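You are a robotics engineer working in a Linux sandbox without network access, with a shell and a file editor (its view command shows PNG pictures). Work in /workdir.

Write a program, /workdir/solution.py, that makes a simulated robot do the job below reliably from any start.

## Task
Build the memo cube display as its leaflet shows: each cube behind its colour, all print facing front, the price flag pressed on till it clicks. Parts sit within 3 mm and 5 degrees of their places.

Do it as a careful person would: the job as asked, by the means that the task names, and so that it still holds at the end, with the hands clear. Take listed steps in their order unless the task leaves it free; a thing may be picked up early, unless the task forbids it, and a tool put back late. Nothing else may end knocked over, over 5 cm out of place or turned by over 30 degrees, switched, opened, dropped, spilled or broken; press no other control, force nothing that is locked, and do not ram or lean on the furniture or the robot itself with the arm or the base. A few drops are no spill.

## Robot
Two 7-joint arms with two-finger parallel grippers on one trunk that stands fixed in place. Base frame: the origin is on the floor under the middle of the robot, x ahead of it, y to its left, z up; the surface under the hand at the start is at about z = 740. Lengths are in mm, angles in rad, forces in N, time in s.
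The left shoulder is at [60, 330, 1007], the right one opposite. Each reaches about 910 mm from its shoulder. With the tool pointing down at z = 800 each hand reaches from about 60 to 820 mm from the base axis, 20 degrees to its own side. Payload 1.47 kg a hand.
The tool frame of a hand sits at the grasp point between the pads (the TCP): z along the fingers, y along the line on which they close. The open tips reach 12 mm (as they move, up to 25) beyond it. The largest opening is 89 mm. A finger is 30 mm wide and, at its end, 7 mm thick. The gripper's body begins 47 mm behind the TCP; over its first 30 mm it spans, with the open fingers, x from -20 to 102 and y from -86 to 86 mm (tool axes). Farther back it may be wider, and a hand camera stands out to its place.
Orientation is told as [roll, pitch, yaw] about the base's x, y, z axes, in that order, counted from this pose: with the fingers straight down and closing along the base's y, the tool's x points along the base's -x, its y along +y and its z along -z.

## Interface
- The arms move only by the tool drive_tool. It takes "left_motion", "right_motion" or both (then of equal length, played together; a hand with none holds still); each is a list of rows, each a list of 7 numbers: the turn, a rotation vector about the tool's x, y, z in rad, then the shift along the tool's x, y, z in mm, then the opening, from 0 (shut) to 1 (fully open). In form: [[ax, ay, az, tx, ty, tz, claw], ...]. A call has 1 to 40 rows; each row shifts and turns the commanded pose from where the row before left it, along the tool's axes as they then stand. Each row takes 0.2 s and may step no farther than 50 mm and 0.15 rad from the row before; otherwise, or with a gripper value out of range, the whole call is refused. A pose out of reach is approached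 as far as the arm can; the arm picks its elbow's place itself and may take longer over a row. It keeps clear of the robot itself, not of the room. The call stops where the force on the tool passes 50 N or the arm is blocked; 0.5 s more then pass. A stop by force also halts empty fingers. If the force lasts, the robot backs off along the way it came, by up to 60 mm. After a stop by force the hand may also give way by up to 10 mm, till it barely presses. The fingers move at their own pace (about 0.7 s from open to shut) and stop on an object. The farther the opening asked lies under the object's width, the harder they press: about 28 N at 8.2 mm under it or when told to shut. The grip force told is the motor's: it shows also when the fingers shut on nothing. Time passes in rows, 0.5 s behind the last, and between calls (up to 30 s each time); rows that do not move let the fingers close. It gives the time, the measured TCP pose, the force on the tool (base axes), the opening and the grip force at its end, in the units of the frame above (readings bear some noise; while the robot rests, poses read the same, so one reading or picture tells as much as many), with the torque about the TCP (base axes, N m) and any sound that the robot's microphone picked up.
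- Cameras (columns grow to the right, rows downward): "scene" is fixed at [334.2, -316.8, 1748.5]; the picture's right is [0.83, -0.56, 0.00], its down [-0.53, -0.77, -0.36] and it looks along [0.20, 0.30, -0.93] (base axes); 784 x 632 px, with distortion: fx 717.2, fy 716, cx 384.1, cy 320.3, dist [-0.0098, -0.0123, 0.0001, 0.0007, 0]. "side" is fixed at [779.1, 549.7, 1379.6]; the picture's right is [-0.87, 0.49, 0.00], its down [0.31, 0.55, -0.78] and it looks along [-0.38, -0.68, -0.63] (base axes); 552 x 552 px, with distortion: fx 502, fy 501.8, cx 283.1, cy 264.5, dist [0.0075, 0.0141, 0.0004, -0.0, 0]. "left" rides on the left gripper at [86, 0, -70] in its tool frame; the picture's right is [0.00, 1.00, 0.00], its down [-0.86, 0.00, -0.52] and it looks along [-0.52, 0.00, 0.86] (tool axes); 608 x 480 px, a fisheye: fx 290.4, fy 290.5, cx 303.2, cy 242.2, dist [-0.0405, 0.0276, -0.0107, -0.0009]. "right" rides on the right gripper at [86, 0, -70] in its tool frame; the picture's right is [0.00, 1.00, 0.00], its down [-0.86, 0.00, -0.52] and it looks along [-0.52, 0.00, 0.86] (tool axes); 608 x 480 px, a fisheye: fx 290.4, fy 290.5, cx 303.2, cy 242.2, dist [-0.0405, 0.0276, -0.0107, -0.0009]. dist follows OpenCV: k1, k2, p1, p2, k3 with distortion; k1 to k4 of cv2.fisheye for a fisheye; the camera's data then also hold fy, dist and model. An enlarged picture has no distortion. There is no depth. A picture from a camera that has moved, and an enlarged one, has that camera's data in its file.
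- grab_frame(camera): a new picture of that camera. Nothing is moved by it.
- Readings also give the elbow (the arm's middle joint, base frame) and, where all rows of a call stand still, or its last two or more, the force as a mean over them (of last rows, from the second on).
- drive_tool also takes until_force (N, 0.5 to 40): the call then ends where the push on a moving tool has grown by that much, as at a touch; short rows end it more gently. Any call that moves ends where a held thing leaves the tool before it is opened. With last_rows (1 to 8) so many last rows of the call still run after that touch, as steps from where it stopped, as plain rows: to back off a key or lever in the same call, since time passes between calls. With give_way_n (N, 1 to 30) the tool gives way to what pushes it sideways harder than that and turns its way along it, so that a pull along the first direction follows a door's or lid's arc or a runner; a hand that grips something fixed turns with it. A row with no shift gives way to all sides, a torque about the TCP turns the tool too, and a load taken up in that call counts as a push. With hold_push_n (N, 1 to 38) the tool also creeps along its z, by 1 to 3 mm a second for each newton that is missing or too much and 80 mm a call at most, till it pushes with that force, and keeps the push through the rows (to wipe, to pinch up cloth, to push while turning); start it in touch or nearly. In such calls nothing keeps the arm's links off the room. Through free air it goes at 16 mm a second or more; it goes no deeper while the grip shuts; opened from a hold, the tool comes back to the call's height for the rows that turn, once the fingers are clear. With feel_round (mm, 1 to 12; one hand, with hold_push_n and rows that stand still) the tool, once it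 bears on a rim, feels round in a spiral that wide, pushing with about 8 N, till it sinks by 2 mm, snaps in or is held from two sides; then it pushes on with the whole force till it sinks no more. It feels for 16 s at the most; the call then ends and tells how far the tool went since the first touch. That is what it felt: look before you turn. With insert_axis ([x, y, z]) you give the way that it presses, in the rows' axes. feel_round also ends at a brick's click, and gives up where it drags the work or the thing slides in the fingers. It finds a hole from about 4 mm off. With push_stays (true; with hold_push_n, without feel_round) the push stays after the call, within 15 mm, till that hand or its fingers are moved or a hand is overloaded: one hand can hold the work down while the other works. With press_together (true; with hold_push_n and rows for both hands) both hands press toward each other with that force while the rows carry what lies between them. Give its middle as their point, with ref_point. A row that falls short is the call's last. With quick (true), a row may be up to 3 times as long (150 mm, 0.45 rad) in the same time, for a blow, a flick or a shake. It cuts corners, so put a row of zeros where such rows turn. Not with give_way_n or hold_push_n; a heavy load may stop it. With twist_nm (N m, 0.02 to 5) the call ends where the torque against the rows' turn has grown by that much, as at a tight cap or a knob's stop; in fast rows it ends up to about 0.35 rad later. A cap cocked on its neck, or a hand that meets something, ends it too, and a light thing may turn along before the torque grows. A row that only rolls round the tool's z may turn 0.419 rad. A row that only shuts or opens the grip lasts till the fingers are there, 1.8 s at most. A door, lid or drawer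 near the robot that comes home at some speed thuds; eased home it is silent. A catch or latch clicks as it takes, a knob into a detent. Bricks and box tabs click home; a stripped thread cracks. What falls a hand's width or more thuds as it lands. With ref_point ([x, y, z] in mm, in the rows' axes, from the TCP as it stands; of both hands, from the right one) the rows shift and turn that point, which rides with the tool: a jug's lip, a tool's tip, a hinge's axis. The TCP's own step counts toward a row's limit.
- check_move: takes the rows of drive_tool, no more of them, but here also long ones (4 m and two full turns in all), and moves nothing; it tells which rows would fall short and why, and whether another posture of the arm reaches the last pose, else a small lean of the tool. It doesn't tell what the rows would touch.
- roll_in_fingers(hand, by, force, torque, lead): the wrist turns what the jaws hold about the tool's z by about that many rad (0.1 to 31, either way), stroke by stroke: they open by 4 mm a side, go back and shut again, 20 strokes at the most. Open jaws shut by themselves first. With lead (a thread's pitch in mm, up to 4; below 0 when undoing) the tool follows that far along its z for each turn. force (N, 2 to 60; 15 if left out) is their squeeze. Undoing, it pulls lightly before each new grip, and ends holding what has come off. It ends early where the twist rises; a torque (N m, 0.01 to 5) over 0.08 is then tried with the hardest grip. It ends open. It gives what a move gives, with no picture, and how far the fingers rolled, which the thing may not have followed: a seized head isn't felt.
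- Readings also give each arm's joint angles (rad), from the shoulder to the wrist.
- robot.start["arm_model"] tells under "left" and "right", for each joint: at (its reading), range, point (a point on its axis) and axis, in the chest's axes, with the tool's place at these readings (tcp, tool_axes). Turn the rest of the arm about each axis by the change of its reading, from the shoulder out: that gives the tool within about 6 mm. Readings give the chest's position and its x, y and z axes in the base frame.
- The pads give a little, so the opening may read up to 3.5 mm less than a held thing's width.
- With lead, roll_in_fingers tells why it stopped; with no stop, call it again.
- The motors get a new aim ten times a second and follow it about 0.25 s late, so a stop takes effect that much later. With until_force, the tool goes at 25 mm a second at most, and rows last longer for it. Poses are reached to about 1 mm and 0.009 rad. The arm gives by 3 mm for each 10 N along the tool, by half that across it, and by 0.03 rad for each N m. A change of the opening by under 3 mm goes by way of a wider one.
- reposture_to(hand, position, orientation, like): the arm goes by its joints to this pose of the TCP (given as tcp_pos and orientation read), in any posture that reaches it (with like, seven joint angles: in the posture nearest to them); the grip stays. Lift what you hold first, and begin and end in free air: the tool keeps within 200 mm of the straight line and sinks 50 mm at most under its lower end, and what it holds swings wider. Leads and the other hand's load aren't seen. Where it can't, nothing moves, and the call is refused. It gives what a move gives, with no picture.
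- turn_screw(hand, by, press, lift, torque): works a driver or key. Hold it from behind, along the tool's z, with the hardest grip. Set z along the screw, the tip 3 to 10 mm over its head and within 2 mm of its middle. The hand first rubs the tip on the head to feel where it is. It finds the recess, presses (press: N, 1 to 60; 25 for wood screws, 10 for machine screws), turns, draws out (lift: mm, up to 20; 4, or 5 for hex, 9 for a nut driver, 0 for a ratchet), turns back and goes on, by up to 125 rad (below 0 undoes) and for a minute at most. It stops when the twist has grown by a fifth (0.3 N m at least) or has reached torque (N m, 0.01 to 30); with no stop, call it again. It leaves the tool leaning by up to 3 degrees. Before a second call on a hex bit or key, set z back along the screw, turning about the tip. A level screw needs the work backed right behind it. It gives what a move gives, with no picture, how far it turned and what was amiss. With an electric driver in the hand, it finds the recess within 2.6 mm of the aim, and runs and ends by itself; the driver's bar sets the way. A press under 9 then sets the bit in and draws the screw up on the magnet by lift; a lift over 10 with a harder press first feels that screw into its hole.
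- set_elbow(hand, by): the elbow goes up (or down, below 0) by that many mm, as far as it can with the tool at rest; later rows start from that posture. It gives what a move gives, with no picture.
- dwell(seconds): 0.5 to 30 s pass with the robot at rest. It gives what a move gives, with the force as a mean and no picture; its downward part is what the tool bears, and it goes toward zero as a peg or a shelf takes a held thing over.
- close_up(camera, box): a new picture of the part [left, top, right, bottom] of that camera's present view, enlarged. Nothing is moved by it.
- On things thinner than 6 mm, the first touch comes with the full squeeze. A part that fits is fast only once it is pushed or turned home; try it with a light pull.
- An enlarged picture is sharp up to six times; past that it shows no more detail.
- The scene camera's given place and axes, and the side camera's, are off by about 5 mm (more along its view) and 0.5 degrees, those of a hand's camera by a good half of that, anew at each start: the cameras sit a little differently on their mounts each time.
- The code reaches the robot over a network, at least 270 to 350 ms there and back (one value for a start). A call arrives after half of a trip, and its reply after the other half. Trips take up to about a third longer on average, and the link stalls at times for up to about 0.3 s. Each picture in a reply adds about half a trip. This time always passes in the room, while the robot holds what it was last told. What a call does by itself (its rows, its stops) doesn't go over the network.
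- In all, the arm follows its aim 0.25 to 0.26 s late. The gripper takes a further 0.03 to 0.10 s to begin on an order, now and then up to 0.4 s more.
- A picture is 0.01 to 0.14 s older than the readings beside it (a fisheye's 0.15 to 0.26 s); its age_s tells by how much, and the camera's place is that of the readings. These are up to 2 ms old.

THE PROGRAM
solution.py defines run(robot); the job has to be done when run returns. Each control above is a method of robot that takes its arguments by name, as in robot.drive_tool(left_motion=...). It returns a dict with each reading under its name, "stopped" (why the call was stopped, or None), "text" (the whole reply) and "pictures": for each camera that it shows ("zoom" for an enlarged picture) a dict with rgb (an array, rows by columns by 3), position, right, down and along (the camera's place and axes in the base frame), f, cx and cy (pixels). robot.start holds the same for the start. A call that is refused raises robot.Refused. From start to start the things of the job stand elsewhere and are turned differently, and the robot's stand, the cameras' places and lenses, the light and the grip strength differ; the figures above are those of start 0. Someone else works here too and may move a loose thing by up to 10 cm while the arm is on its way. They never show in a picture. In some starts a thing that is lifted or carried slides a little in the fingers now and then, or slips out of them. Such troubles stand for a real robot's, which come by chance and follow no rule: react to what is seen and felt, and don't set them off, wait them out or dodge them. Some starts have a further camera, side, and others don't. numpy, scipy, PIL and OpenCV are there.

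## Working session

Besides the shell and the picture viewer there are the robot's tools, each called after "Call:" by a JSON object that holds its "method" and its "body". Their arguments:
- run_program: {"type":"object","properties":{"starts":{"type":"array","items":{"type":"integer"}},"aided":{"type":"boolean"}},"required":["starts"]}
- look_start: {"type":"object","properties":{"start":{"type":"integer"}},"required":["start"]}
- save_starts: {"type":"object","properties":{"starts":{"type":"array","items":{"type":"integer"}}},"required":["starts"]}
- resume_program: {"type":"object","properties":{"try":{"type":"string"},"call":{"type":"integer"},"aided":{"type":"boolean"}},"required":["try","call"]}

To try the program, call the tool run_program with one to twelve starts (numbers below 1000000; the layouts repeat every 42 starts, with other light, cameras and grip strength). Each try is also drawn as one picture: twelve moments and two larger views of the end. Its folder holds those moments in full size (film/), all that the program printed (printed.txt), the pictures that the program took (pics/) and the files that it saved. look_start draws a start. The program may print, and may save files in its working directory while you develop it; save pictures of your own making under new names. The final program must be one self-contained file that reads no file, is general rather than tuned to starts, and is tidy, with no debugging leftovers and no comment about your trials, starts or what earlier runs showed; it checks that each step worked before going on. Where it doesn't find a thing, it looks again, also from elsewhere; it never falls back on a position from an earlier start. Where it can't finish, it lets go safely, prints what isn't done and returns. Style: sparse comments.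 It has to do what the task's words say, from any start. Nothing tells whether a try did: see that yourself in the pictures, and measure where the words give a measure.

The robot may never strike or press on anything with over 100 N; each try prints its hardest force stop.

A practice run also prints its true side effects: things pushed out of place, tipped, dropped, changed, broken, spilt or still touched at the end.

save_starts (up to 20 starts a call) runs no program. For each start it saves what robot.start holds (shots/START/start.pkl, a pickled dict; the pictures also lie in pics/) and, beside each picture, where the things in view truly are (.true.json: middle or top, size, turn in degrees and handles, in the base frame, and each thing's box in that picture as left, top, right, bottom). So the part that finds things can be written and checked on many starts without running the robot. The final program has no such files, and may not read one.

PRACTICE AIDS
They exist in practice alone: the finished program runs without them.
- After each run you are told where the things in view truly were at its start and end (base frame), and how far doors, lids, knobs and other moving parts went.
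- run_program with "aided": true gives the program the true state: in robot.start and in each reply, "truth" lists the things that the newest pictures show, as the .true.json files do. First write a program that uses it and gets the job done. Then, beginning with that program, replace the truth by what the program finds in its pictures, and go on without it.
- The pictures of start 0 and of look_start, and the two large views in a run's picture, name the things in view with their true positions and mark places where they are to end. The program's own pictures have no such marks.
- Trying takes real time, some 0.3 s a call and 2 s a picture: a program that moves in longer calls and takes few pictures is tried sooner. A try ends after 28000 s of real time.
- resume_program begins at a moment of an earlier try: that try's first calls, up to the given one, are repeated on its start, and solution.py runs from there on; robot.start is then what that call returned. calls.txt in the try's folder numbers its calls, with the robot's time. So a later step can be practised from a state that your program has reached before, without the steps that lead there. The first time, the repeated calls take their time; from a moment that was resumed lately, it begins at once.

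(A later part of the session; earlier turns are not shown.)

Call:
{"method": "run_program", "body": {"starts": [150,151,154,155,156,157,194,149], "aided": true}}

```text
start 150: the program ran to its end; ended at 898 s after 503 calls; force stops 0; side effects: none; picture: runs/037_start150/film.png
truly, at the start (base frame, mm): display base middle [452.0, -37.0, 757.0], turned -32.0 degrees; divider middle [713.0, -15.0, 762.0], turned -87.0 degrees; divider middle [715.0, -55.0, 762.0], turned -87.0 degrees; divider middle [717.0, -94.0, 762.0], turned -87.0 degrees; front fence middle [676.0, -301.0, 758.0], turned 147.0 degrees; header board middle [651.0, -339.0, 808.0], turned 147.0 degrees; memo cube middle [721.0, 153.0, 765.0], turned -124.0 degrees; memo cube middle [674.0, 67.0, 765.0], turned 89.0 degrees; memo cube middle [641.0, 257.0, 765.0], turned -3.0 degrees; memo cube middle [431.0, 141.0, 765.0], turned -75.0 degrees; price flag middle [459.0, -202.0, 772.0], turned -121.0 degrees; marker cap middle [505.0, 320.0, 756.0], turned -90.0 degrees; nib holder middle [575.0, 320.0, 766.0], turned -90.0 degrees; marker cap middle [505.0, 380.0, 756.0], turned -90.0 degrees; ink cartridge middle [665.0, 335.0, 803.0], turned -90.0 degrees; nib holder middle [575.0, 380.0, 766.0], turned -90.0 degrees
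truly, at the end (base frame, mm): display base middle [453.0, -37.0, 757.0], turned -31.0 degrees; divider middle [494.0, -76.0, 764.0], turned -31.0 degrees; divider middle [399.0, -17.0, 764.0], turned -31.0 degrees; divider middle [446.0, -46.0, 764.0], turned -31.0 degrees; front fence middle [433.0, -69.0, 763.0], turned -31.0 degrees; header board middle [474.0, 0.0, 813.0], turned -31.0 degrees; memo cube middle [377.0, -1.0, 776.0], turned -32.0 degrees; memo cube middle [423.0, -30.0, 776.0], turned -31.0 degrees; memo cube middle [471.0, -60.0, 776.0], turned -31.0 degrees; memo cube middle [519.0, -89.0, 776.0], turned -32.0 degrees; price flag middle [530.0, -34.0, 898.0], turned -32.0 degrees; marker cap middle [505.0, 440.0, 756.0], turned -90.0 degrees; marker cap middle [505.0, 380.0, 756.0], turned -90.0 degrees; marker block middle [540.0, 600.0, 757.0], turned -90.0 degrees; nib holder middle [575.0, 440.0, 766.0], turned -90.0 degrees; marker cap middle [505.0, 320.0, 756.0], turned -90.0 degrees
the pink cube has moved
the flag was let go
calls 503 cpu 50 {'drive_tool': (313, 662), 'set_elbow': (21, 28), 'grab_frame': (45, 84), 'close_up': (124, 216)}

start 151: the program ran to its end; ended at 1756 s after 863 calls; force stops 0; side effects: none; picture: runs/037_start151/film.png
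truly, at the start (base frame, mm): display base middle [456.0, 1.0, 757.0], turned 132.0 degrees; divider middle [710.0, 39.0, 762.0], turned -119.0 degrees; divider middle [691.0, 4.0, 762.0], turned -119.0 degrees; divider middle [672.0, -32.0, 762.0], turned -119.0 degrees; front fence middle [729.0, -263.0, 758.0], turned -164.0 degrees; header board middle [742.0, -307.0, 808.0], turned -164.0 degrees; memo cube middle [743.0, 303.0, 765.0], turned -124.0 degrees; memo cube middle [710.0, 142.0, 765.0], turned -71.0 degrees; memo cube middle [657.0, 302.0, 765.0], turned -108.0 degrees; memo cube middle [526.0, 179.0, 765.0], turned 56.0 degrees; price flag middle [709.0, -148.0, 772.0], turned -92.0 degrees; marker cap middle [555.0, 490.0, 756.0], turned -90.0 degrees; marker block middle [590.0, 650.0, 757.0], turned -90.0 degrees; marker cap middle [555.0, 430.0, 756.0], turned -90.0 degrees; nib holder middle [625.0, 490.0, 766.0], turned -90.0 degrees; marker cap middle [555.0, 370.0, 756.0], turned -90.0 degrees
truly, at the end (base frame, mm): display base middle [455.0, 1.0, 757.0], turned 132.0 degrees; divider middle [501.0, -32.0, 764.0], turned 132.0 degrees; divider middle [464.0, 9.0, 764.0], turned 132.0 degrees; divider middle [427.0, 50.0, 764.0], turned 132.0 degrees; front fence middle [484.0, 27.0, 763.0], turned 132.0 degrees; header board middle [425.0, -27.0, 813.0], turned 132.0 degrees; memo cube middle [519.0, -54.0, 776.0], turned 132.0 degrees; memo cube middle [482.0, -12.0, 776.0], turned 132.0 degrees; memo cube middle [445.0, 28.0, 776.0], turned 132.0 degrees; memo cube middle [408.0, 70.0, 776.0], turned 132.0 degrees; price flag middle [382.0, 22.0, 898.0], turned 132.0 degrees; marker cap middle [555.0, 490.0, 756.0], turned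 -90.0 degrees; marker cap middle [555.0, 430.0, 756.0], turned -90.0 degrees; marker cap middle [555.0, 370.0, 756.0], turned -90.0 degrees
the divider slipped out of the fingers
the divider slipped out of the fingers
the yellow cube slipped out of the fingers
the blue cube has moved
the base is not where it was
the header slipped out of the fingers
the header slipped out of the fingers
the header slipped out of the fingers
the flag was let go
calls 863 cpu 108 {'drive_tool': (535, 1369), 'set_elbow': (51, 83), 'grab_frame': (99, 191), 'close_up': (175, 320), 'reposture_to': (3, 12)}

start 154: the program ran to its end; ended at 2407 s after 1034 calls; force stops 0; side effects: none; picture: runs/037_start154/film.png
truly, at the start (base frame, mm): display base middle [478.0, -38.0, 757.0], turned 102.0 degrees; divider middle [677.0, 9.0, 762.0], turned -101.0 degrees; divider middle [669.0, -30.0, 762.0], turned -101.0 degrees; divider middle [661.0, -69.0, 762.0], turned -101.0 degrees; front fence middle [681.0, -205.0, 758.0], turned 141.0 degrees; header board middle [653.0, -241.0, 808.0], turned 141.0 degrees; memo cube middle [712.0, 197.0, 765.0], turned 28.0 degrees; memo cube middle [670.0, 97.0, 765.0], turned -72.0 degrees; memo cube middle [604.0, 238.0, 765.0], turned -57.0 degrees; memo cube middle [439.0, 150.0, 765.0], turned -72.0 degrees; price flag middle [524.0, -207.0, 772.0], turned -75.0 degrees; board holder middle [666.0, -224.0, 749.0], turned 141.0 degrees; marker cap middle [505.0, 320.0, 756.0], turned -90.0 degrees; nib holder middle [575.0, 320.0, 766.0], turned -90.0 degrees; marker cap middle [505.0, 380.0, 756.0], turned -90.0 degrees; divider holder middle [668.0, -30.0, 748.0], turned -101.0 degrees
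truly, at the end (base frame, mm): display base middle [478.0, -38.0, 757.0], turned 102.0 degrees; divider middle [478.0, 19.0, 764.0], turned 102.0 degrees; divider middle [489.0, -36.0, 764.0], turned 102.0 degrees; divider middle [500.0, -90.0, 764.0], turned 102.0 degrees; front fence middle [515.0, -31.0, 763.0], turned 102.0 degrees; header board middle [437.0, -47.0, 813.0], turned 102.0 degrees; memo cube middle [504.0, -119.0, 776.0], turned 102.0 degrees; memo cube middle [494.0, -63.0, 776.0], turned 102.0 degrees; memo cube middle [482.0, -10.0, 776.0], turned 102.0 degrees; memo cube middle [470.0, 46.0, 776.0], turned 102.0 degrees; price flag middle [423.0, 16.0, 898.0], turned 102.0 degrees; marker cap middle [505.0, 440.0, 756.0], turned -90.0 degrees; marker cap middle [505.0, 380.0, 756.0], turned -90.0 degrees; marker block middle [540.0, 600.0, 757.0], turned -90.0 degrees; nib holder middle [575.0, 440.0, 766.0], turned -90.0 degrees; marker cap middle [505.0, 320.0, 756.0], turned -90.0 degrees
the divider slipped out of the fingers
the blue cube has moved
the flag was let go
the flag could not be taken
the flag could not be taken
the flag could not be taken
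the header board had to come out for the flag
calls 1034 cpu 235 {'drive_tool': (644, 1932), 'set_elbow': (37, 58), 'grab_frame': (140, 315), 'close_up': (213, 388)}

start 155: the program ran to its end; ended at 957 s after 496 calls; force stops 0; side effects: none; picture: runs/037_start155/film.png
truly, at the start (base frame, mm): display base middle [608.0, 5.0, 757.0], turned -89.0 degrees; divider middle [746.0, -39.0, 762.0], turned -103.0 degrees; divider middle [737.0, -78.0, 762.0], turned -103.0 degrees; divider middle [728.0, -117.0, 762.0], turned -103.0 degrees; front fence middle [616.0, -285.0, 758.0], turned -168.0 degrees; header board middle [626.0, -330.0, 808.0], turned -168.0 degrees; memo cube middle [734.0, 231.0, 765.0], turned -99.0 degrees; memo cube middle [720.0, 151.0, 765.0], turned -100.0 degrees; memo cube middle [630.0, 295.0, 765.0], turned -16.0 degrees; memo cube middle [478.0, 131.0, 765.0], turned -68.0 degrees; price flag middle [497.0, -144.0, 772.0], turned -69.0 degrees; board holder middle [621.0, -309.0, 749.0], turned -168.0 degrees; marker cap middle [555.0, 370.0, 756.0], turned -90.0 degrees; nib holder middle [625.0, 370.0, 766.0], turned -90.0 degrees; marker cap middle [555.0, 430.0, 756.0], turned -90.0 degrees; divider holder middle [737.0, -78.0, 748.0], turned -103.0 degrees
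truly, at the end (base frame, mm): display base middle [608.0, 5.0, 757.0], turned -89.0 degrees; divider middle [596.0, 61.0, 764.0], turned -89.0 degrees; divider middle [597.0, 5.0, 764.0], turned -89.0 degrees; divider middle [598.0, -50.0, 764.0], turned -89.0 degrees; front fence middle [570.0, 5.0, 763.0], turned -89.0 degrees; header board middle [650.0, 7.0, 813.0], turned -89.0 degrees; memo cube middle [597.0, 88.0, 776.0], turned -89.0 degrees; memo cube middle [598.0, 33.0, 776.0], turned -89.0 degrees; memo cube middle [600.0, -22.0, 776.0], turned -89.0 degrees; memo cube middle [601.0, -77.0, 776.0], turned -89.0 degrees; price flag middle [652.0, -58.0, 898.0], turned -88.0 degrees; marker cap middle [555.0, 490.0, 756.0], turned -90.0 degrees; marker cap middle [555.0, 430.0, 756.0], turned -90.0 degrees; marker cap middle [555.0, 370.0, 756.0], turned -90.0 degrees
the pink cube slipped out of the fingers
the flag was let go
calls 496 cpu 53 {'drive_tool': (315, 690), 'set_elbow': (15, 22), 'grab_frame': (45, 98), 'close_up': (120, 223), 'reposture_to': (1, 4)}

start 156: the program ran to its end; ended at 1364 s after 691 calls; force stops 0; side effects: none; picture: runs/037_start156/film.png
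truly, at the start (base frame, mm): display base middle [528.0, -72.0, 757.0], turned -168.0 degrees; divider middle [711.0, -36.0, 762.0], turned -82.0 degrees; divider middle [716.0, -76.0, 762.0], turned -82.0 degrees; divider middle [722.0, -116.0, 762.0], turned -82.0 degrees; front fence middle [564.0, -301.0, 758.0], turned 158.0 degrees; header board middle [547.0, -343.0, 808.0], turned 158.0 degrees; memo cube middle [726.0, 215.0, 765.0], turned 72.0 degrees; memo cube middle [675.0, 58.0, 765.0], turned -95.0 degrees; memo cube middle [448.0, 152.0, 765.0], turned -54.0 degrees; memo cube middle [608.0, 139.0, 765.0], turned -91.0 degrees; price flag middle [641.0, -226.0, 772.0], turned -2.0 degrees; board holder middle [555.0, -323.0, 749.0], turned 158.0 degrees; marker cap middle [555.0, 320.0, 756.0], turned -90.0 degrees
truly, at the end (base frame, mm): display base middle [527.0, -72.0, 757.0], turned -168.0 degrees; divider middle [524.0, -61.0, 764.0], turned -168.0 degrees; divider middle [579.0, -49.0, 764.0], turned -167.0 degrees; divider middle [470.0, -73.0, 764.0], turned -168.0 degrees; front fence middle [519.0, -35.0, 763.0], turned -168.0 degrees; header board middle [537.0, -113.0, 813.0], turned -168.0 degrees; memo cube middle [607.0, -45.0, 776.0], turned -168.0 degrees; memo cube middle [552.0, -57.0, 776.0], turned -168.0 degrees; memo cube middle [497.0, -69.0, 776.0], turned -168.0 degrees; memo cube middle [444.0, -81.0, 776.0], turned -168.0 degrees; price flag middle [473.0, -128.0, 898.0], turned -168.0 degrees; marker cap middle [555.0, 440.0, 756.0], turned -90.0 degrees; marker cap middle [555.0, 380.0, 756.0], turned -90.0 degrees; marker block middle [590.0, 600.0, 757.0], turned -90.0 degrees
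the divider slipped out of the fingers
the divider did not go in
the flag slipped out of the fingers
the right hand met something
the right hand met something
the header board had to come out for the flag
calls 691 cpu 80 {'drive_tool': (446, 1061), 'set_elbow': (24, 31), 'grab_frame': (66, 131), 'close_up': (155, 273)}

start 157: the program ran to its end; ended at 1835 s after 843 calls; force stops 0; side effects: none; picture: runs/037_start157/film.png
truly, at the start (base frame, mm): display base middle [439.0, -34.0, 757.0], turned 11.0 degrees; divider middle [648.0, 23.0, 762.0], turned -72.0 degrees; divider middle [660.0, -15.0, 762.0], turned -72.0 degrees; divider middle [673.0, -53.0, 762.0], turned -72.0 degrees; front fence middle [783.0, -252.0, 758.0], turned 171.0 degrees; header board middle [776.0, -297.0, 808.0], turned 171.0 degrees; memo cube middle [712.0, 239.0, 765.0], turned -65.0 degrees; memo cube middle [695.0, 110.0, 765.0], turned -71.0 degrees; memo cube middle [472.0, 130.0, 765.0], turned -106.0 degrees; memo cube middle [564.0, 117.0, 765.0], turned 8.0 degrees; price flag middle [615.0, -256.0, 772.0], turned 140.0 degrees; marker cap middle [555.0, 320.0, 756.0], turned -90.0 degrees; marker cap middle [555.0, 380.0, 756.0], turned -90.0 degrees
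truly, at the end (base frame, mm): display base middle [439.0, -34.0, 757.0], turned 11.0 degrees; divider middle [441.0, -46.0, 764.0], turned 11.0 degrees; divider middle [387.0, -56.0, 764.0], turned 11.0 degrees; divider middle [496.0, -35.0, 764.0], turned 11.0 degrees; front fence middle [446.0, -71.0, 763.0], turned 11.0 degrees; header board middle [431.0, 7.0, 813.0], turned 11.0 degrees; memo cube middle [359.0, -59.0, 776.0], turned 11.0 degrees; memo cube middle [413.0, -50.0, 776.0], turned 11.0 degrees; memo cube middle [469.0, -39.0, 776.0], turned 11.0 degrees; memo cube middle [522.0, -28.0, 776.0], turned 11.0 degrees; price flag middle [495.0, 20.0, 898.0], turned 11.0 degrees; marker cap middle [555.0, 440.0, 756.0], turned -90.0 degrees; marker cap middle [555.0, 380.0, 756.0], turned -90.0 degrees; marker block middle [590.0, 600.0, 757.0], turned -90.0 degrees
the flag was let go
the header board had to come out for the flag
the header is not in the fingers
the header is not in the fingers
calls 843 cpu 124 {'drive_tool': (528, 1577), 'set_elbow': (32, 51), 'grab_frame': (102, 211), 'close_up': (181, 335)}

start 194: the program ran to its end; ended at 4202 s after 1656 calls; force stops 0; side effects: none; picture: runs/037_start194/film.png
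truly, at the start (base frame, mm): display base middle [508.0, -50.0, 757.0], turned 176.0 degrees; divider middle [694.0, 3.0, 762.0], turned -77.0 degrees; divider middle [702.0, -36.0, 762.0], turned -77.0 degrees; divider middle [711.0, -75.0, 762.0], turned -77.0 degrees; front fence middle [663.0, -387.0, 758.0], turned -155.0 degrees; header board middle [682.0, -428.0, 808.0], turned -155.0 degrees; memo cube middle [692.0, 212.0, 765.0], turned -111.0 degrees; memo cube middle [644.0, 78.0, 765.0], turned -72.0 degrees; memo cube middle [498.0, 166.0, 765.0], turned -104.0 degrees; memo cube middle [488.0, 70.0, 765.0], turned -106.0 degrees; price flag middle [540.0, -251.0, 772.0], turned 133.0 degrees; marker cap middle [555.0, 270.0, 756.0], turned -90.0 degrees; nib holder middle [625.0, 270.0, 766.0], turned -90.0 degrees; marker cap middle [555.0, 330.0, 756.0], turned -90.0 degrees; nib holder middle [625.0, 330.0, 766.0], turned -90.0 degrees; ink cartridge middle [715.0, 285.0, 803.0], turned -90.0 degrees
truly, at the end (base frame, mm): display base middle [508.0, -50.0, 757.0], turned 176.0 degrees; divider middle [509.0, -39.0, 764.0], turned 176.0 degrees; divider middle [453.0, -35.0, 764.0], turned 176.0 degrees; divider middle [565.0, -43.0, 764.0], turned 176.0 degrees; front fence middle [511.0, -13.0, 763.0], turned 176.0 degrees; header board middle [506.0, -92.0, 813.0], turned 176.0 degrees; memo cube middle [592.0, -47.0, 776.0], turned 175.0 degrees; memo cube middle [537.0, -43.0, 776.0], turned 176.0 degrees; memo cube middle [480.0, -39.0, 776.0], turned 176.0 degrees; memo cube middle [426.0, -35.0, 776.0], turned 176.0 degrees; price flag middle [441.0, -87.0, 898.0], turned 176.0 degrees; marker cap middle [555.0, 390.0, 756.0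], turned -90.0 degrees; marker block middle [590.0, 550.0, 757.0], turned -90.0 degrees
the divider slipped out of the fingers
the divider could not be taken
the header did not go in
the flag was let go
the header board had to come out for the flag
the flag could not be taken
the flag could not be taken
the flag could not be taken
the flag could not be taken
the flag could not be taken
the flag could not be taken
the header board had to come out for the flag
the left hand did not get to [ 300.  520. 1080.]
the header slipped out of the fingers
calls 1656 cpu 468 {'drive_tool': (1049, 3242), 'set_elbow': (46, 70), 'grab_frame': (246, 534), 'close_up': (314, 557), 'reposture_to': (1, 5)}

start 149: the program ran to its end; ended at 1473 s after 696 calls; force stops 0; side effects: none; picture: runs/037_start149/film.png
truly, at the start (base frame, mm): display base middle [500.0, -40.0, 757.0], turned -85.0 degrees; divider middle [660.0, 4.0, 762.0], turned -77.0 degrees; divider middle [669.0, -35.0, 762.0], turned -77.0 degrees; divider middle [678.0, -74.0, 762.0], turned -77.0 degrees; front fence middle [710.0, -280.0, 758.0], turned 166.0 degrees; header board middle [699.0, -324.0, 808.0], turned 166.0 degrees; memo cube middle [702.0, 251.0, 765.0], turned -63.0 degrees; memo cube middle [643.0, 145.0, 765.0], turned 80.0 degrees; memo cube middle [492.0, 227.0, 765.0], turned 82.0 degrees; memo cube middle [446.0, 151.0, 765.0], turned -10.0 degrees; price flag middle [662.0, -195.0, 772.0], turned 56.0 degrees; marker cap middle [505.0, 320.0, 756.0], turned -90.0 degrees; nib holder middle [575.0, 320.0, 766.0], turned -90.0 degrees; marker cap middle [505.0, 380.0, 756.0], turned -90.0 degrees; ink cartridge middle [665.0, 335.0, 803.0], turned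 -90.0 degrees; nib holder middle [575.0, 380.0, 766.0], turned -90.0 degrees
truly, at the end (base frame, mm): display base middle [500.0, -40.0, 757.0], turned -85.0 degrees; divider middle [484.0, 15.0, 764.0], turned -85.0 degrees; divider middle [489.0, -41.0, 764.0], turned -85.0 degrees; divider middle [493.0, -96.0, 764.0], turned -85.0 degrees; front fence middle [463.0, -43.0, 763.0], turned -85.0 degrees; header board middle [542.0, -36.0, 813.0], turned -85.0 degrees; memo cube middle [484.0, 43.0, 776.0], turned -85.0 degrees; memo cube middle [489.0, -13.0, 776.0], turned -85.0 degrees; memo cube middle [493.0, -68.0, 776.0], turned -85.0 degrees; memo cube middle [498.0, -124.0, 776.0], turned -85.0 degrees; price flag middle [548.0, -101.0, 898.0], turned -85.0 degrees; marker cap middle [505.0, 440.0, 756.0], turned -90.0 degrees; marker cap middle [505.0, 380.0, 756.0], turned -90.0 degrees; marker block middle [540.0, 600.0, 757.0], turned -90.0 degrees; nib holder middle [575.0, 440.0, 766.0], turned -90.0 degrees; marker cap middle [505.0, 320.0, 756.0], turned -90.0 degrees
the right hand met something
the right hand met something
the flag was let go
the header board had to come out for the flag
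calls 696 cpu 96 {'drive_tool': (417, 1090), 'set_elbow': (24, 32), 'grab_frame': (89, 177), 'close_up': (166, 298)}
```

```bash
cd /workdir; F='^\[[0-9]+\] +(at |settle|elbow|unwound|survey|peck|neighbour|flips|facing|audit|sound|click|base |label)'; for r in 149 156; do echo "=== $r"; grep -vE "$F" runs/037_start$r/log.txt | grep -B7 -A1 "met something" | cut -c1-170; done; echo; echo == 194; grep -vE "$F" runs/037_start194/log.txt | grep -v "\] options" | awk '/DROPPED flag/{p=1} p' | cut -c1-120 | head -90
```

```text
=== 149
[144] in hand 0.74 [0.11 0.4  0.56] [ 0.16  0.01 -0.04] err [1.1, -0.7, 0.5] -0 tilt 0
[157] placed 0.78 [-0.68 -0.27  0.06] [-0.45  0.1   0.25] err [0.9, -0.4, 0.9] 0 tilt 0
[157] ==== fence 310
[165] inspect fence 0.48 err [1.2, 0.3, 0.6] -0 tilt 0
[165] patches (0, 1, 2, 3) [[0.15, 0.98, 0.58, 0.8], [0.73, 0.12, 0.32, 0.67], [0.22, 0.62, 0.22, 0.65], [0.79, 0.96, 0.81, 0.19]]
[166] options [((1.6), 'r', [-28.0, 0.0, 39.0], (3.0)), ((1.8), 'r', [28.0, 0.0, 39.0], (3.0)), ((4.0), 'r', [-28.0, 0.0, 39.0], (3.0))]
[168] check 0.88 [ 1.19  0.33 -0.02] [-0.    0.02  0.14]
[169] TROUBLE the right hand met something
[172] ==== fence 348
[184] inspect fence 0.48 err [0.9, 0.0, 0.7] -0 tilt 0
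[184] patches (0, 1, 2, 3) [[0.15, 0.97, 0.57, 0.78], [0.73, 0.13, 0.32, 0.66], [0.23, 0.61, 0.2, 0.65], [0.77, 0.95, 0.79, 0.18]]
[185] options [((2.0), 'r', [28.0, 0.0, 39.0], (3.0)), ((3.6), 'r', [-28.0, 0.0, 39.0], (3.0)), ((7.1), 'r', [109.0, 0.0, 36.0], (3.0))]
[187] check 0.79 [ 0.83 -0.05 -0.01] [-0.    0.01  0.09]
[188] TROUBLE the right hand met something
[191] ==== fence 382
=== 156
[445] LOST flag [ 532. -203.  949.] 0.1 heard: thud | stopped in row 13 (right hand): the held thing left the tool; the commanded pose is now the measured one
[445] TROUBLE the flag slipped out of the fingers
[448] ==== flag 824
[454] hunt flag err [-4.0, -17.4, 25.2] -179 tilt 100 14.0
[460] hunted 0.92 err [0.3, -0.3, 0.4] -0 tilt 100 99.0
[461] options [((11.1), 'r', [-0.0, -19.0, -1.0], 32), ((12.1), 'l', [-0.0, -19.0, -1.0], 32)]
[463] check 0.99 [-0.16  0.68  0.16] [-0.15 -0.11 -0.16]
[467] TROUBLE the right hand met something
[470] ==== flag 880
[477] hunt flag err [-3.2, -18.2, 24.9] 179 tilt 100 12.0
[483] hunted 0.87 err [0.1, -0.4, 0.2] -0 tilt 100 99.0
[484] options [((46.4), 'r', [-0.0, -19.0, -1.0], 32), ((47.4), 'l', [-0.0, -19.0, -1.0], 32)]
[486] check 1.0 [0.25 0.85 0.2 ] [ 0.15 -0.09 -0.26]
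[490] TROUBLE the right hand met something
[493] ==== flag 937

== 194
[604] DROPPED flag [498. -71. 927.]
[604] TROUBLE the flag was let go
[607] ==== flag 1349
[614] hunt flag err [2.5, 11.9, -9.7] 2 tilt 12 22.0
[620] hunted 0.37 err [-6.0, 7.8, 29.4] -0 tilt 12 8.0
[620] hunt flag err [15.3, 10.6, -9.8] 176 tilt 12 42.0
[626] hunted 0.86 err [0.9, 0.4, 0.4] 0 tilt 12 13.0
[629] check 0.82 [0.65 2.87 0.03] [-0.02 -0.   -0.04]
[635] check 0.9 [-0.13  0.3   0.05] [-0.01  0.02  0.03]
[636] grip 5.9 28.7 [0.6 3.6 0.3] [-0.54 -1.78 -0.43] [ 0.44 -0.11 -0.04]
[637] UNSEATED the header board had to come out for the flag
[640] ==== header 1436
[647] hunt header err [2.2, -3.5, 0.4] -2 tilt 2 5.0
[653] hunted 0.92 err [0.5, 0.0, 0.4] -0 tilt 2 2.0
[654] ==== flag 1468
[660] hunt flag err [3.3, 6.6, -22.9] 175 tilt 12 41.0
[666] hunted 0.35 err [-12.8, 14.8, 35.0] -11 tilt 12 20.0
[666] hunt flag err [-7.3, -7.3, -32.0] 29 tilt 12 153.0
[672] hunted 0.91 err [0.5, 0.7, 0.5] 1 tilt 12 12.0
[675] check 0.8 [0.88 3.01 0.01] [-0.02  0.    0.02]
[680] check 0.65 [ 0.02  0.05 -0.03] [-0.04 -0.01 -0.06]
[681] grip 3.1 24.9 [-0.5  0.8  0.6] [ 0.65  1.09 -0.08] [-0.5  -0.18 -0.07]
[683] carry 828
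[687] ==== flag 1567
[693] hunt flag err [15.9, 24.7, 26.1] -180 tilt 100 20.0
[699] hunted 0.76 err [0.1, 1.1, 0.0] 0 tilt 100 100.0
[700] way out ((1.72302445081124), array([-19.13, -46.19,   0.  ]))
[700] drag 2.4 [ 503. -152.  772.]
[704] dragged [ 487. -194.  764.] [0.1 3.1 4.3] 
[711] hunt flag err [5.4, 18.5, 25.2] 179 tilt 100 14.0
[717] hunted 0.83 err [0.1, 0.8, -0.1] -0 tilt 100 100.0
[718] way out ((1.7246362282688743), array([-19.13, -46.19,   0.  ]))
[718] drag 2.3 [ 503. -152.  772.]
[722] dragged [ 483. -198.  764.] [1.7 2.9 5.8] 
[729] hunt flag err [5.2, 13.7, 24.6] -178 tilt 100 22.0
[735] hunted 0.79 err [0.4, 0.3, -0.1] 0 tilt 100 99.0
[736] way out ((1.721484767932407), array([-19.13, -46.19,   0.  ]))
[736] drag 2.4 [ 502. -153.  772.]
[740] dragged [ 483. -198.  764.] [0.  2.6 5.7] 
[747] hunt flag err [4.7, 17.8, 25.1] 178 tilt 100 13.0
[753] hunted 0.82 err [-0.1, 0.1, -0.2] -0 tilt 100 100.0
[754] way out ((1.723226187533913), array([ -0., -50.,   0.]))
[754] drag 2.5 [ 502. -153.  772.]
[758] dragged [ 502. -203.  764.] [-0.1  2.6  4.5] 
[765] hunt flag err [5.2, 13.5, 25.2] 178 tilt 100 23.0
[771] hunted 0.88 err [0.2, 0.5, -0.5] -0 tilt 100 99.0
[772] way out ((1.7214005504999292), array([-19.13, -46.19,   0.  ]))
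[772] drag 2.4 [ 502. -153.  772.]
[776] dragged [ 484. -200.  764.] [0.6 2.7 3.6] 
[784] hunt flag err [3.5, 18.6, 26.1] 180 tilt 100 16.0
[790] hunted 0.79 err [0.5, 0.8, -0.1] 0 tilt 100 100.0
[791] way out ((1.7238541926276973), array([ -0., -50.,   0.]))
[791] drag 2.4 [ 503. -154.  772.]
[795] dragged [ 505. -203.  764.] [-0.9  1.2  2.3] 
[796] TROUBLE the flag could not be taken
[799] ==== flag 1885
[806] hunt flag err [5.0, 22.0, 26.1] -175 tilt 100 11.0
[812] hunted 0.79 err [0.0, 0.3, -0.9] 1 tilt 100 99.0
[813] way out ((1.7192640403830481), array([ -0., -50.,   0.]))
[813] drag 2.1 [ 503. -156.  771.]
[817] dragged [ 502. -203.  764.] [-0.5  4.   6.7] 
[824] hunt flag err [4.5, 18.2, 25.8] -180 tilt 100 16.0
[830] hunted 0.75 err [0.4, 0.6, -0.3] 0 tilt 100 100.0
[831] way out ((1.7231914839229943), array([ -0., -50.,   0.]))
[831] drag 2.0 [ 503. -155.  772.]
[835] dragged [ 503. -206.  764.] [-1.   2.3  5.4] 
[842] hunt flag err [5.4, 22.1, 26.1] -174 tilt 100 11.0
[848] hunted 0.86 err [-0.0, 0.7, -0.4] -0 tilt 100 100.0
[849] way out ((1.7231792760899616), array([ -0., -50.,   0.]))
[849] drag 2.2 [ 504. -155.  772.]
[853] dragged [ 503. -204.  764.] [0.8 1.9 4.8] 
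[860] hunt flag err [5.9, 17.0, 25.5] 178 tilt 100 15.0
[866] hunted 0.75 err [0.6, 0.1, -0.5] 0 tilt 100 100.0
[867] way out ((1.7298176995359937), array([ -0., -50.,   0.]))
[867] drag 2.1 [ 504. -155.  771.]
[871] dragged [ 504. -204.  764.] [0.4 3.1 5.1] 
[878] hunt flag err [6.4, 22.0, 26.2] -176 tilt 100 10.0
[884] hunted 0.71 err [0.1, 0.5, -0.5] -0 tilt 100 100.0
[885] way out ((1.7233050338603375), array([ -0., -50.,   0.]))
[885] drag 2.2 [ 505. -154.  772.]
[889] dragged [ 505. -204.  764.] [0.3 2.  5.4] 
[897] hunt flag err [7.5, 17.4, 25.5] -180 tilt 100 12.0
[903] hunted 0.78 err [0.4, 0.5, -0.4] 0 tilt 100 100.0
[904] way out ((1.725440645298858), array([ -0., -50.,   0.]))
[904] drag 2.1 [ 505. -154.  772.]
[908] dragged [ 507. -202.  764.] [0.4 3.4 4.4] 
[909] TROUBLE the flag could not be taken
[912] ==== flag 2213
[919] hunt flag err [7.2, 21.4, 27.3] -174 tilt 100 10.0
[925] hunted 0.76 err [0.8, -0.2, -0.6] -0 tilt 100 100.0
```

```bash
cd /workdir && awk -F'[][]' '$2>=157 && $2<=215' runs/037_start149/log.txt | grep -vE "settle|peck" | cut -c1-190; sed -n '168,170p;187,189p' runs/037_start149/calls.txt | cut -c1-400; ls runs/037_start149 | grep -E "v16|v18"; ls runs/037_start194 | grep -E "v(699|717)"
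```

```text
[157] base left 0.98 0.93 [-0.85  0.06  0.17] [ 0.04 -0.02 -0.16]
[157] placed 0.78 [-0.68 -0.27  0.06] [-0.45  0.1   0.25] err [0.9, -0.4, 0.9] 0 tilt 0
[157] ==== fence 310
[158]   elbow 77 [-0.97 -0.24  0.95  2.05  0.66  1.31  1.33]
[159]   at l [ 300.  520. 1080.] -2.76 [-0.49 -0.59 -0.13  2.25 -0.07  1.49 -2.53]
[160]   at r [ 709. -131.  945.] 0.6 [ 0.13  0.87  0.36  0.86 -0.27  1.45  0.64]
[163]   at r [ 648. -418.  945.] 0.13 [-0.41  0.46  0.33  1.51 -0.16  1.19  0.19]
[165] facing fence [0.44 0.05]
[165] inspect fence 0.48 err [1.2, 0.3, 0.6] -0 tilt 0
[165] patches (0, 1, 2, 3) [[0.15, 0.98, 0.58, 0.8], [0.73, 0.12, 0.32, 0.67], [0.22, 0.62, 0.22, 0.65], [0.79, 0.96, 0.81, 0.19]]
[165]   neighbour flag 0.45 err [0.9, 0.3, -0.8] -1 tilt 0
[166] options [((1.6), 'r', [-28.0, 0.0, 39.0], (3.0)), ((1.8), 'r', [28.0, 0.0, 39.0], (3.0)), ((4.0), 'r', [-28.0, 0.0, 39.0], (3.0))]
[167]   at r [ 739. -283.  870.] 0.36 [-0.07  0.9   0.29  1.   -0.27  1.28  0.44]
[168] check 0.88 [ 1.19  0.33 -0.02] [-0.    0.02  0.14]
[169] TROUBLE the right hand met something
[172]   at r [ 300. -520. 1080.] -2.57 [-0.16 -0.64 -0.35  2.24 -0.21  1.51 -2.37]
[172] ==== fence 348
[174] survey scene header 0.66 0.48 err [-15.0, 5.2, 0.5] -0 tilt 3
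[175] survey scene header 0.5 0.38 err [-70.4, 19.5, 0.5] -0 tilt 3
[176] survey scene header 0.42 0.47 err [53.3, -11.7, 0.5] 0 tilt 3
[177] survey scene fence 0.8 0.91 err [1.0, 0.7, -0.1] -0 tilt 0
[178]   elbow 83 [-0.37 -0.6  -0.21  2.24 -0.12  1.49 -2.48]
[179]   at r [ 709. -131.  945.] 0.56 [ 0.04  0.92  0.58  0.83 -0.46  1.5   0.7 ]
[182]   at r [ 648. -418.  945.] 0.16 [-0.65  0.53  0.66  1.5  -0.33  1.23  0.29]
[184] facing fence [0.44 0.05]
[184] inspect fence 0.48 err [0.9, 0.0, 0.7] -0 tilt 0
[184] patches (0, 1, 2, 3) [[0.15, 0.97, 0.57, 0.78], [0.73, 0.13, 0.32, 0.66], [0.23, 0.61, 0.2, 0.65], [0.77, 0.95, 0.79, 0.18]]
[184]   neighbour flag 0.49 err [0.7, -0.2, -0.5] -2 tilt 0
[185] options [((2.0), 'r', [28.0, 0.0, 39.0], (3.0)), ((3.6), 'r', [-28.0, 0.0, 39.0], (3.0)), ((7.1), 'r', [109.0, 0.0, 36.0], (3.0))]
[186]   at r [ 685. -270.  871.] 0.42 [-0.32  0.73  0.61  1.39 -0.47  1.18  0.61]
[187] check 0.79 [ 0.83 -0.05 -0.01] [-0.    0.01  0.09]
[188] TROUBLE the right hand met something
[191]   at r [ 300. -520. 1080.] -2.53 [-0.48 -0.59 -0.14  2.24 -0.08  1.48 -2.52]
[191] ==== fence 382
[193] survey scene header 0.53 0.88 err [0.4, 0.5, 0.5] 180 tilt 4
[194] survey scene fence 0.81 0.93 err [1.0, 0.7, -0.1] -0 tilt 0
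[195]   at r [ 709. -131.  945.] 0.55 [ 0.01  0.94  0.67  0.83 -0.53  1.5   0.73]
[198]   at r [ 679. -292.  945.] 0.39 [-0.46  0.67  0.76  1.34 -0.46  1.3   0.56]
[200] facing fence [0.47 0.2 ]
[200] inspect fence 0.89 err [0.8, 0.4, 0.2] 0 tilt 0
[200] patches (0, 1, 2, 3) [[0.17, 1.0, 0.6, 0.81], [0.73, 0.12, 0.32, 0.67], [0.22, 0.61, 0.21, 0.65], [0.8, 0.97, 0.82, 0.2]]
[200]   neighbour flag 0.53 err [0.9, 0.3, -0.1] -2 tilt 0
[200]   neighbour header 0.79 err [0.7, 0.1, 0.9] -0 tilt 4
[201] options [((7.0), 'r', [109.0, 0.0, 36.0], (3.0)), ((7.8), 'r', [111.0, 0.0, 37.0], (3.0)), ((8.0), 'r', [111.0, 0.0, 35.0], (3.0))]
[202]   elbow 75 [-0.19  0.57  0.35  1.35 -0.2   1.25  0.42]
[203]   at r [ 605. -253.  867.] 0.5 [-0.13  0.23  0.29  2.2  -0.57  0.41  0.88]
[204] check 0.8 [ 0.6  -0.42  0.02] [-0.    0.01 -0.01]
[209] check 0.97 [0.54 0.04 0.04] [-0.    0.01  0.19]
[210] grip 3.0 25.5 [-0.5 -0.7  0.6] [-0.26 -0.32 -0.41] [-0.01 -0.12 -0.06]
[211] carry 899
[212]   at r [ 473. -152.  853.] -0.98 [ 0.31  0.08 -0.05  2.34  0.61  0.75 -1.85]
[212] post 1.7 [230. -44. 990.] -0.0 35
[213]   at l [230. -44. 990.] -1.99 [-0.04 -0.44  1.03  2.17  0.4   1.24 -2.34]
[214] base right 0.95 0.94 [-0.08 -0.5  -0.03] [ 0.01 -0.01 -0.02]
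[215] base left 0.9 0.91 [-0.03  0.1  -0.01] [-0.03 -0.03 -0.12]
168 335.7 s close_up
169 339.1 s drive_tool
170 340.3 s drive_tool
187 370.5 s close_up
188 373.8 s drive_tool
189 374.9 s drive_tool
v165_063_inspect.pkl
v165_064_inspect.pkl
v168_065_check.pkl
v184_070_inspect.pkl
v184_071_inspect.pkl
v187_072_check.pkl
v699_206_hunted.pkl
v699_207_hunted.pkl
v699_208_hunted.pkl
v717_212_hunted.pkl
v717_213_hunted.pkl
v717_214_hunted.pkl
```

```bash
cd /workdir/dev && python3 t39.py 3 037_start149/v165_ 037_start149/v168_ 037_start194/v717_ 2>&1 | tail -3; cat t39.py | head -40
```

```text
from t31 import *
ims=[]
for pat in sys.argv[2:]:
    for f in sorted(glob.glob(f'/workdir/runs/{pat}*.pkl')):
        d=pickle.load(open(f,'rb')); v=ld(f); known=[(SH[n],T) for n,T in d['known']]
        im=draw(v,[(SH[d['shape']],d['T'])] if d['shape'] else [],1.3,min(400/v.width,400/v.height)); cv2.putText(im,f.split('/')[-1][:-4],(2,14),0,.45,(0,255,255)); ims.append(im)
tile(ims,int(sys.argv[1]),'/workdir/out/a.png')
```

View /workdir/out/a.png

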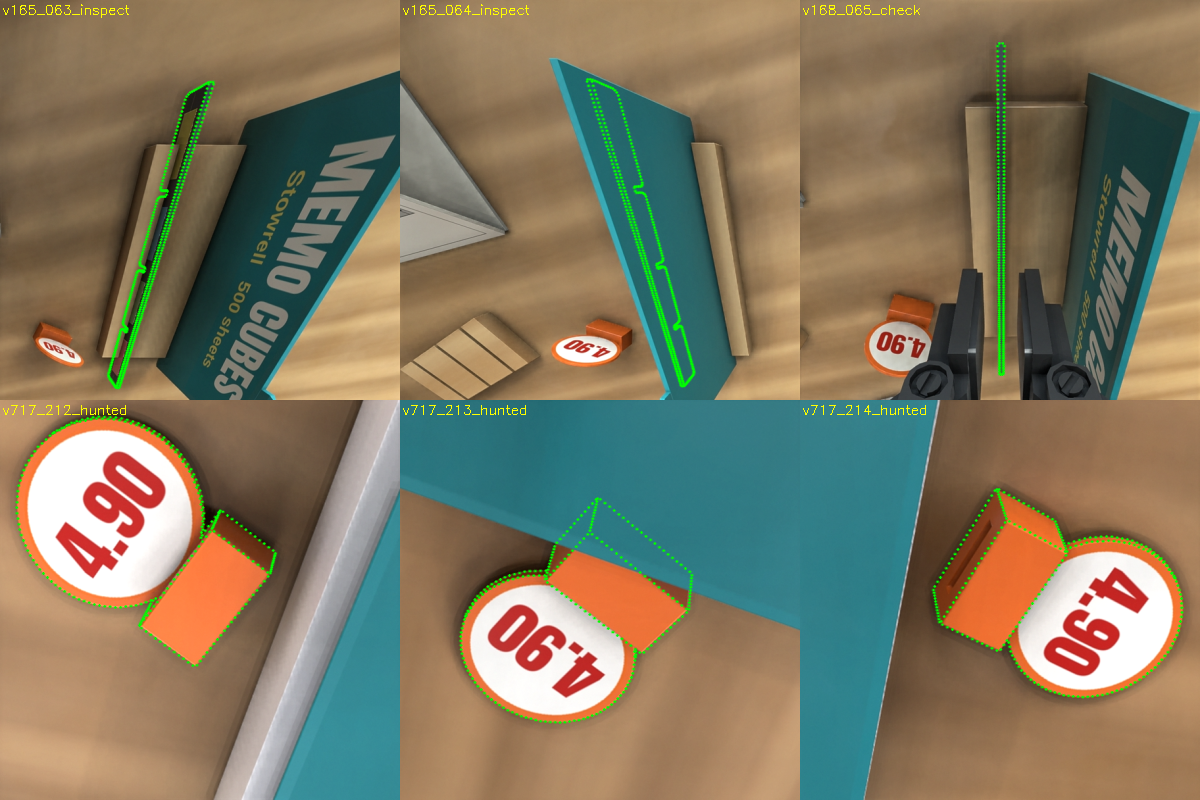

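```bash
cd /workdir && awk -F'[][]' '$2>=16 && $2<=60' runs/037_start149/log.txt | grep -E "survey" | cut -c1-120;  awk -F'[][]' '$2>=60 && $2<=160' runs/037_start149/log.txt | grep -E "header" | cut -c1-150; python3 - <<'E'
import glob,re
# how often the header was unnoted after the first survey
n=m=0
for f in sorted(glob.glob('/workdir/runs/0[23]*/log.txt')):
    L=open(f).read().split('====')[0].splitlines()
    h=[l for l in L if 'survey scene header' in l]
    if not any('survey' in l for l in L): continue
    n+=1
    ok=[l for l in h if float(l.split()[5])>0.45 and float(l.split()[4])+float(l.split()[5])>1.2]
    if not ok: m+=1; print(f.split('/')[-2],[ ' '.join(l.split()[4:10]) for l in h])
print(n,m)
E
```

```text
[32] survey scene yellow cube 0.92 0.81 err [-0.9, 0.1, -0.6] -180 tilt 0
[33] survey scene blue cube 0.88 0.88 err [-0.3, -0.1, -0.7] 90 tilt 0
[34] survey scene green cube 0.88 0.81 err [-0.1, -0.2, -0.7] -90 tilt 0
[35] survey scene pink cube 0.94 0.78 err [0.4, -0.2, -0.6] 180 tilt 0
[36] survey scene header 0.68 0.5 err [-14.2, 6.0, 0.5] -0 tilt 2
[37] survey scene header 0.52 0.38 err [-69.2, 20.1, 0.5] 0 tilt 2
[38] survey scene header 0.43 0.47 err [56.9, -11.4, 0.5] -180 tilt 2
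[39] survey scene flag 0.98 0.92 err [0.5, -0.0, -0.1] -0 tilt 0
[40] survey scene fence 0.82 0.9 err [1.1, 0.7, -0.1] -0 tilt 0
[41] survey scene divider 0.88 0.84 err [0.4, 0.1, 0.4] -0 tilt 0
[42] survey scene divider 0.81 0.83 err [0.2, 0.4, 0.4] -180 tilt 0
[43] survey scene divider 0.78 0.54 err [-34.6, -243.8, 0.5] 152 tilt 0
026_start116 ['0.69 0.51 err [-4.9, 2.9, 0.5]']
037_start149 ['0.68 0.5 err [-14.2, 6.0, 0.5]', '0.52 0.38 err [-69.2, 20.1, 0.5]', '0.43 0.47 err [56.9, -11.4, 0.5]']
134 2
```

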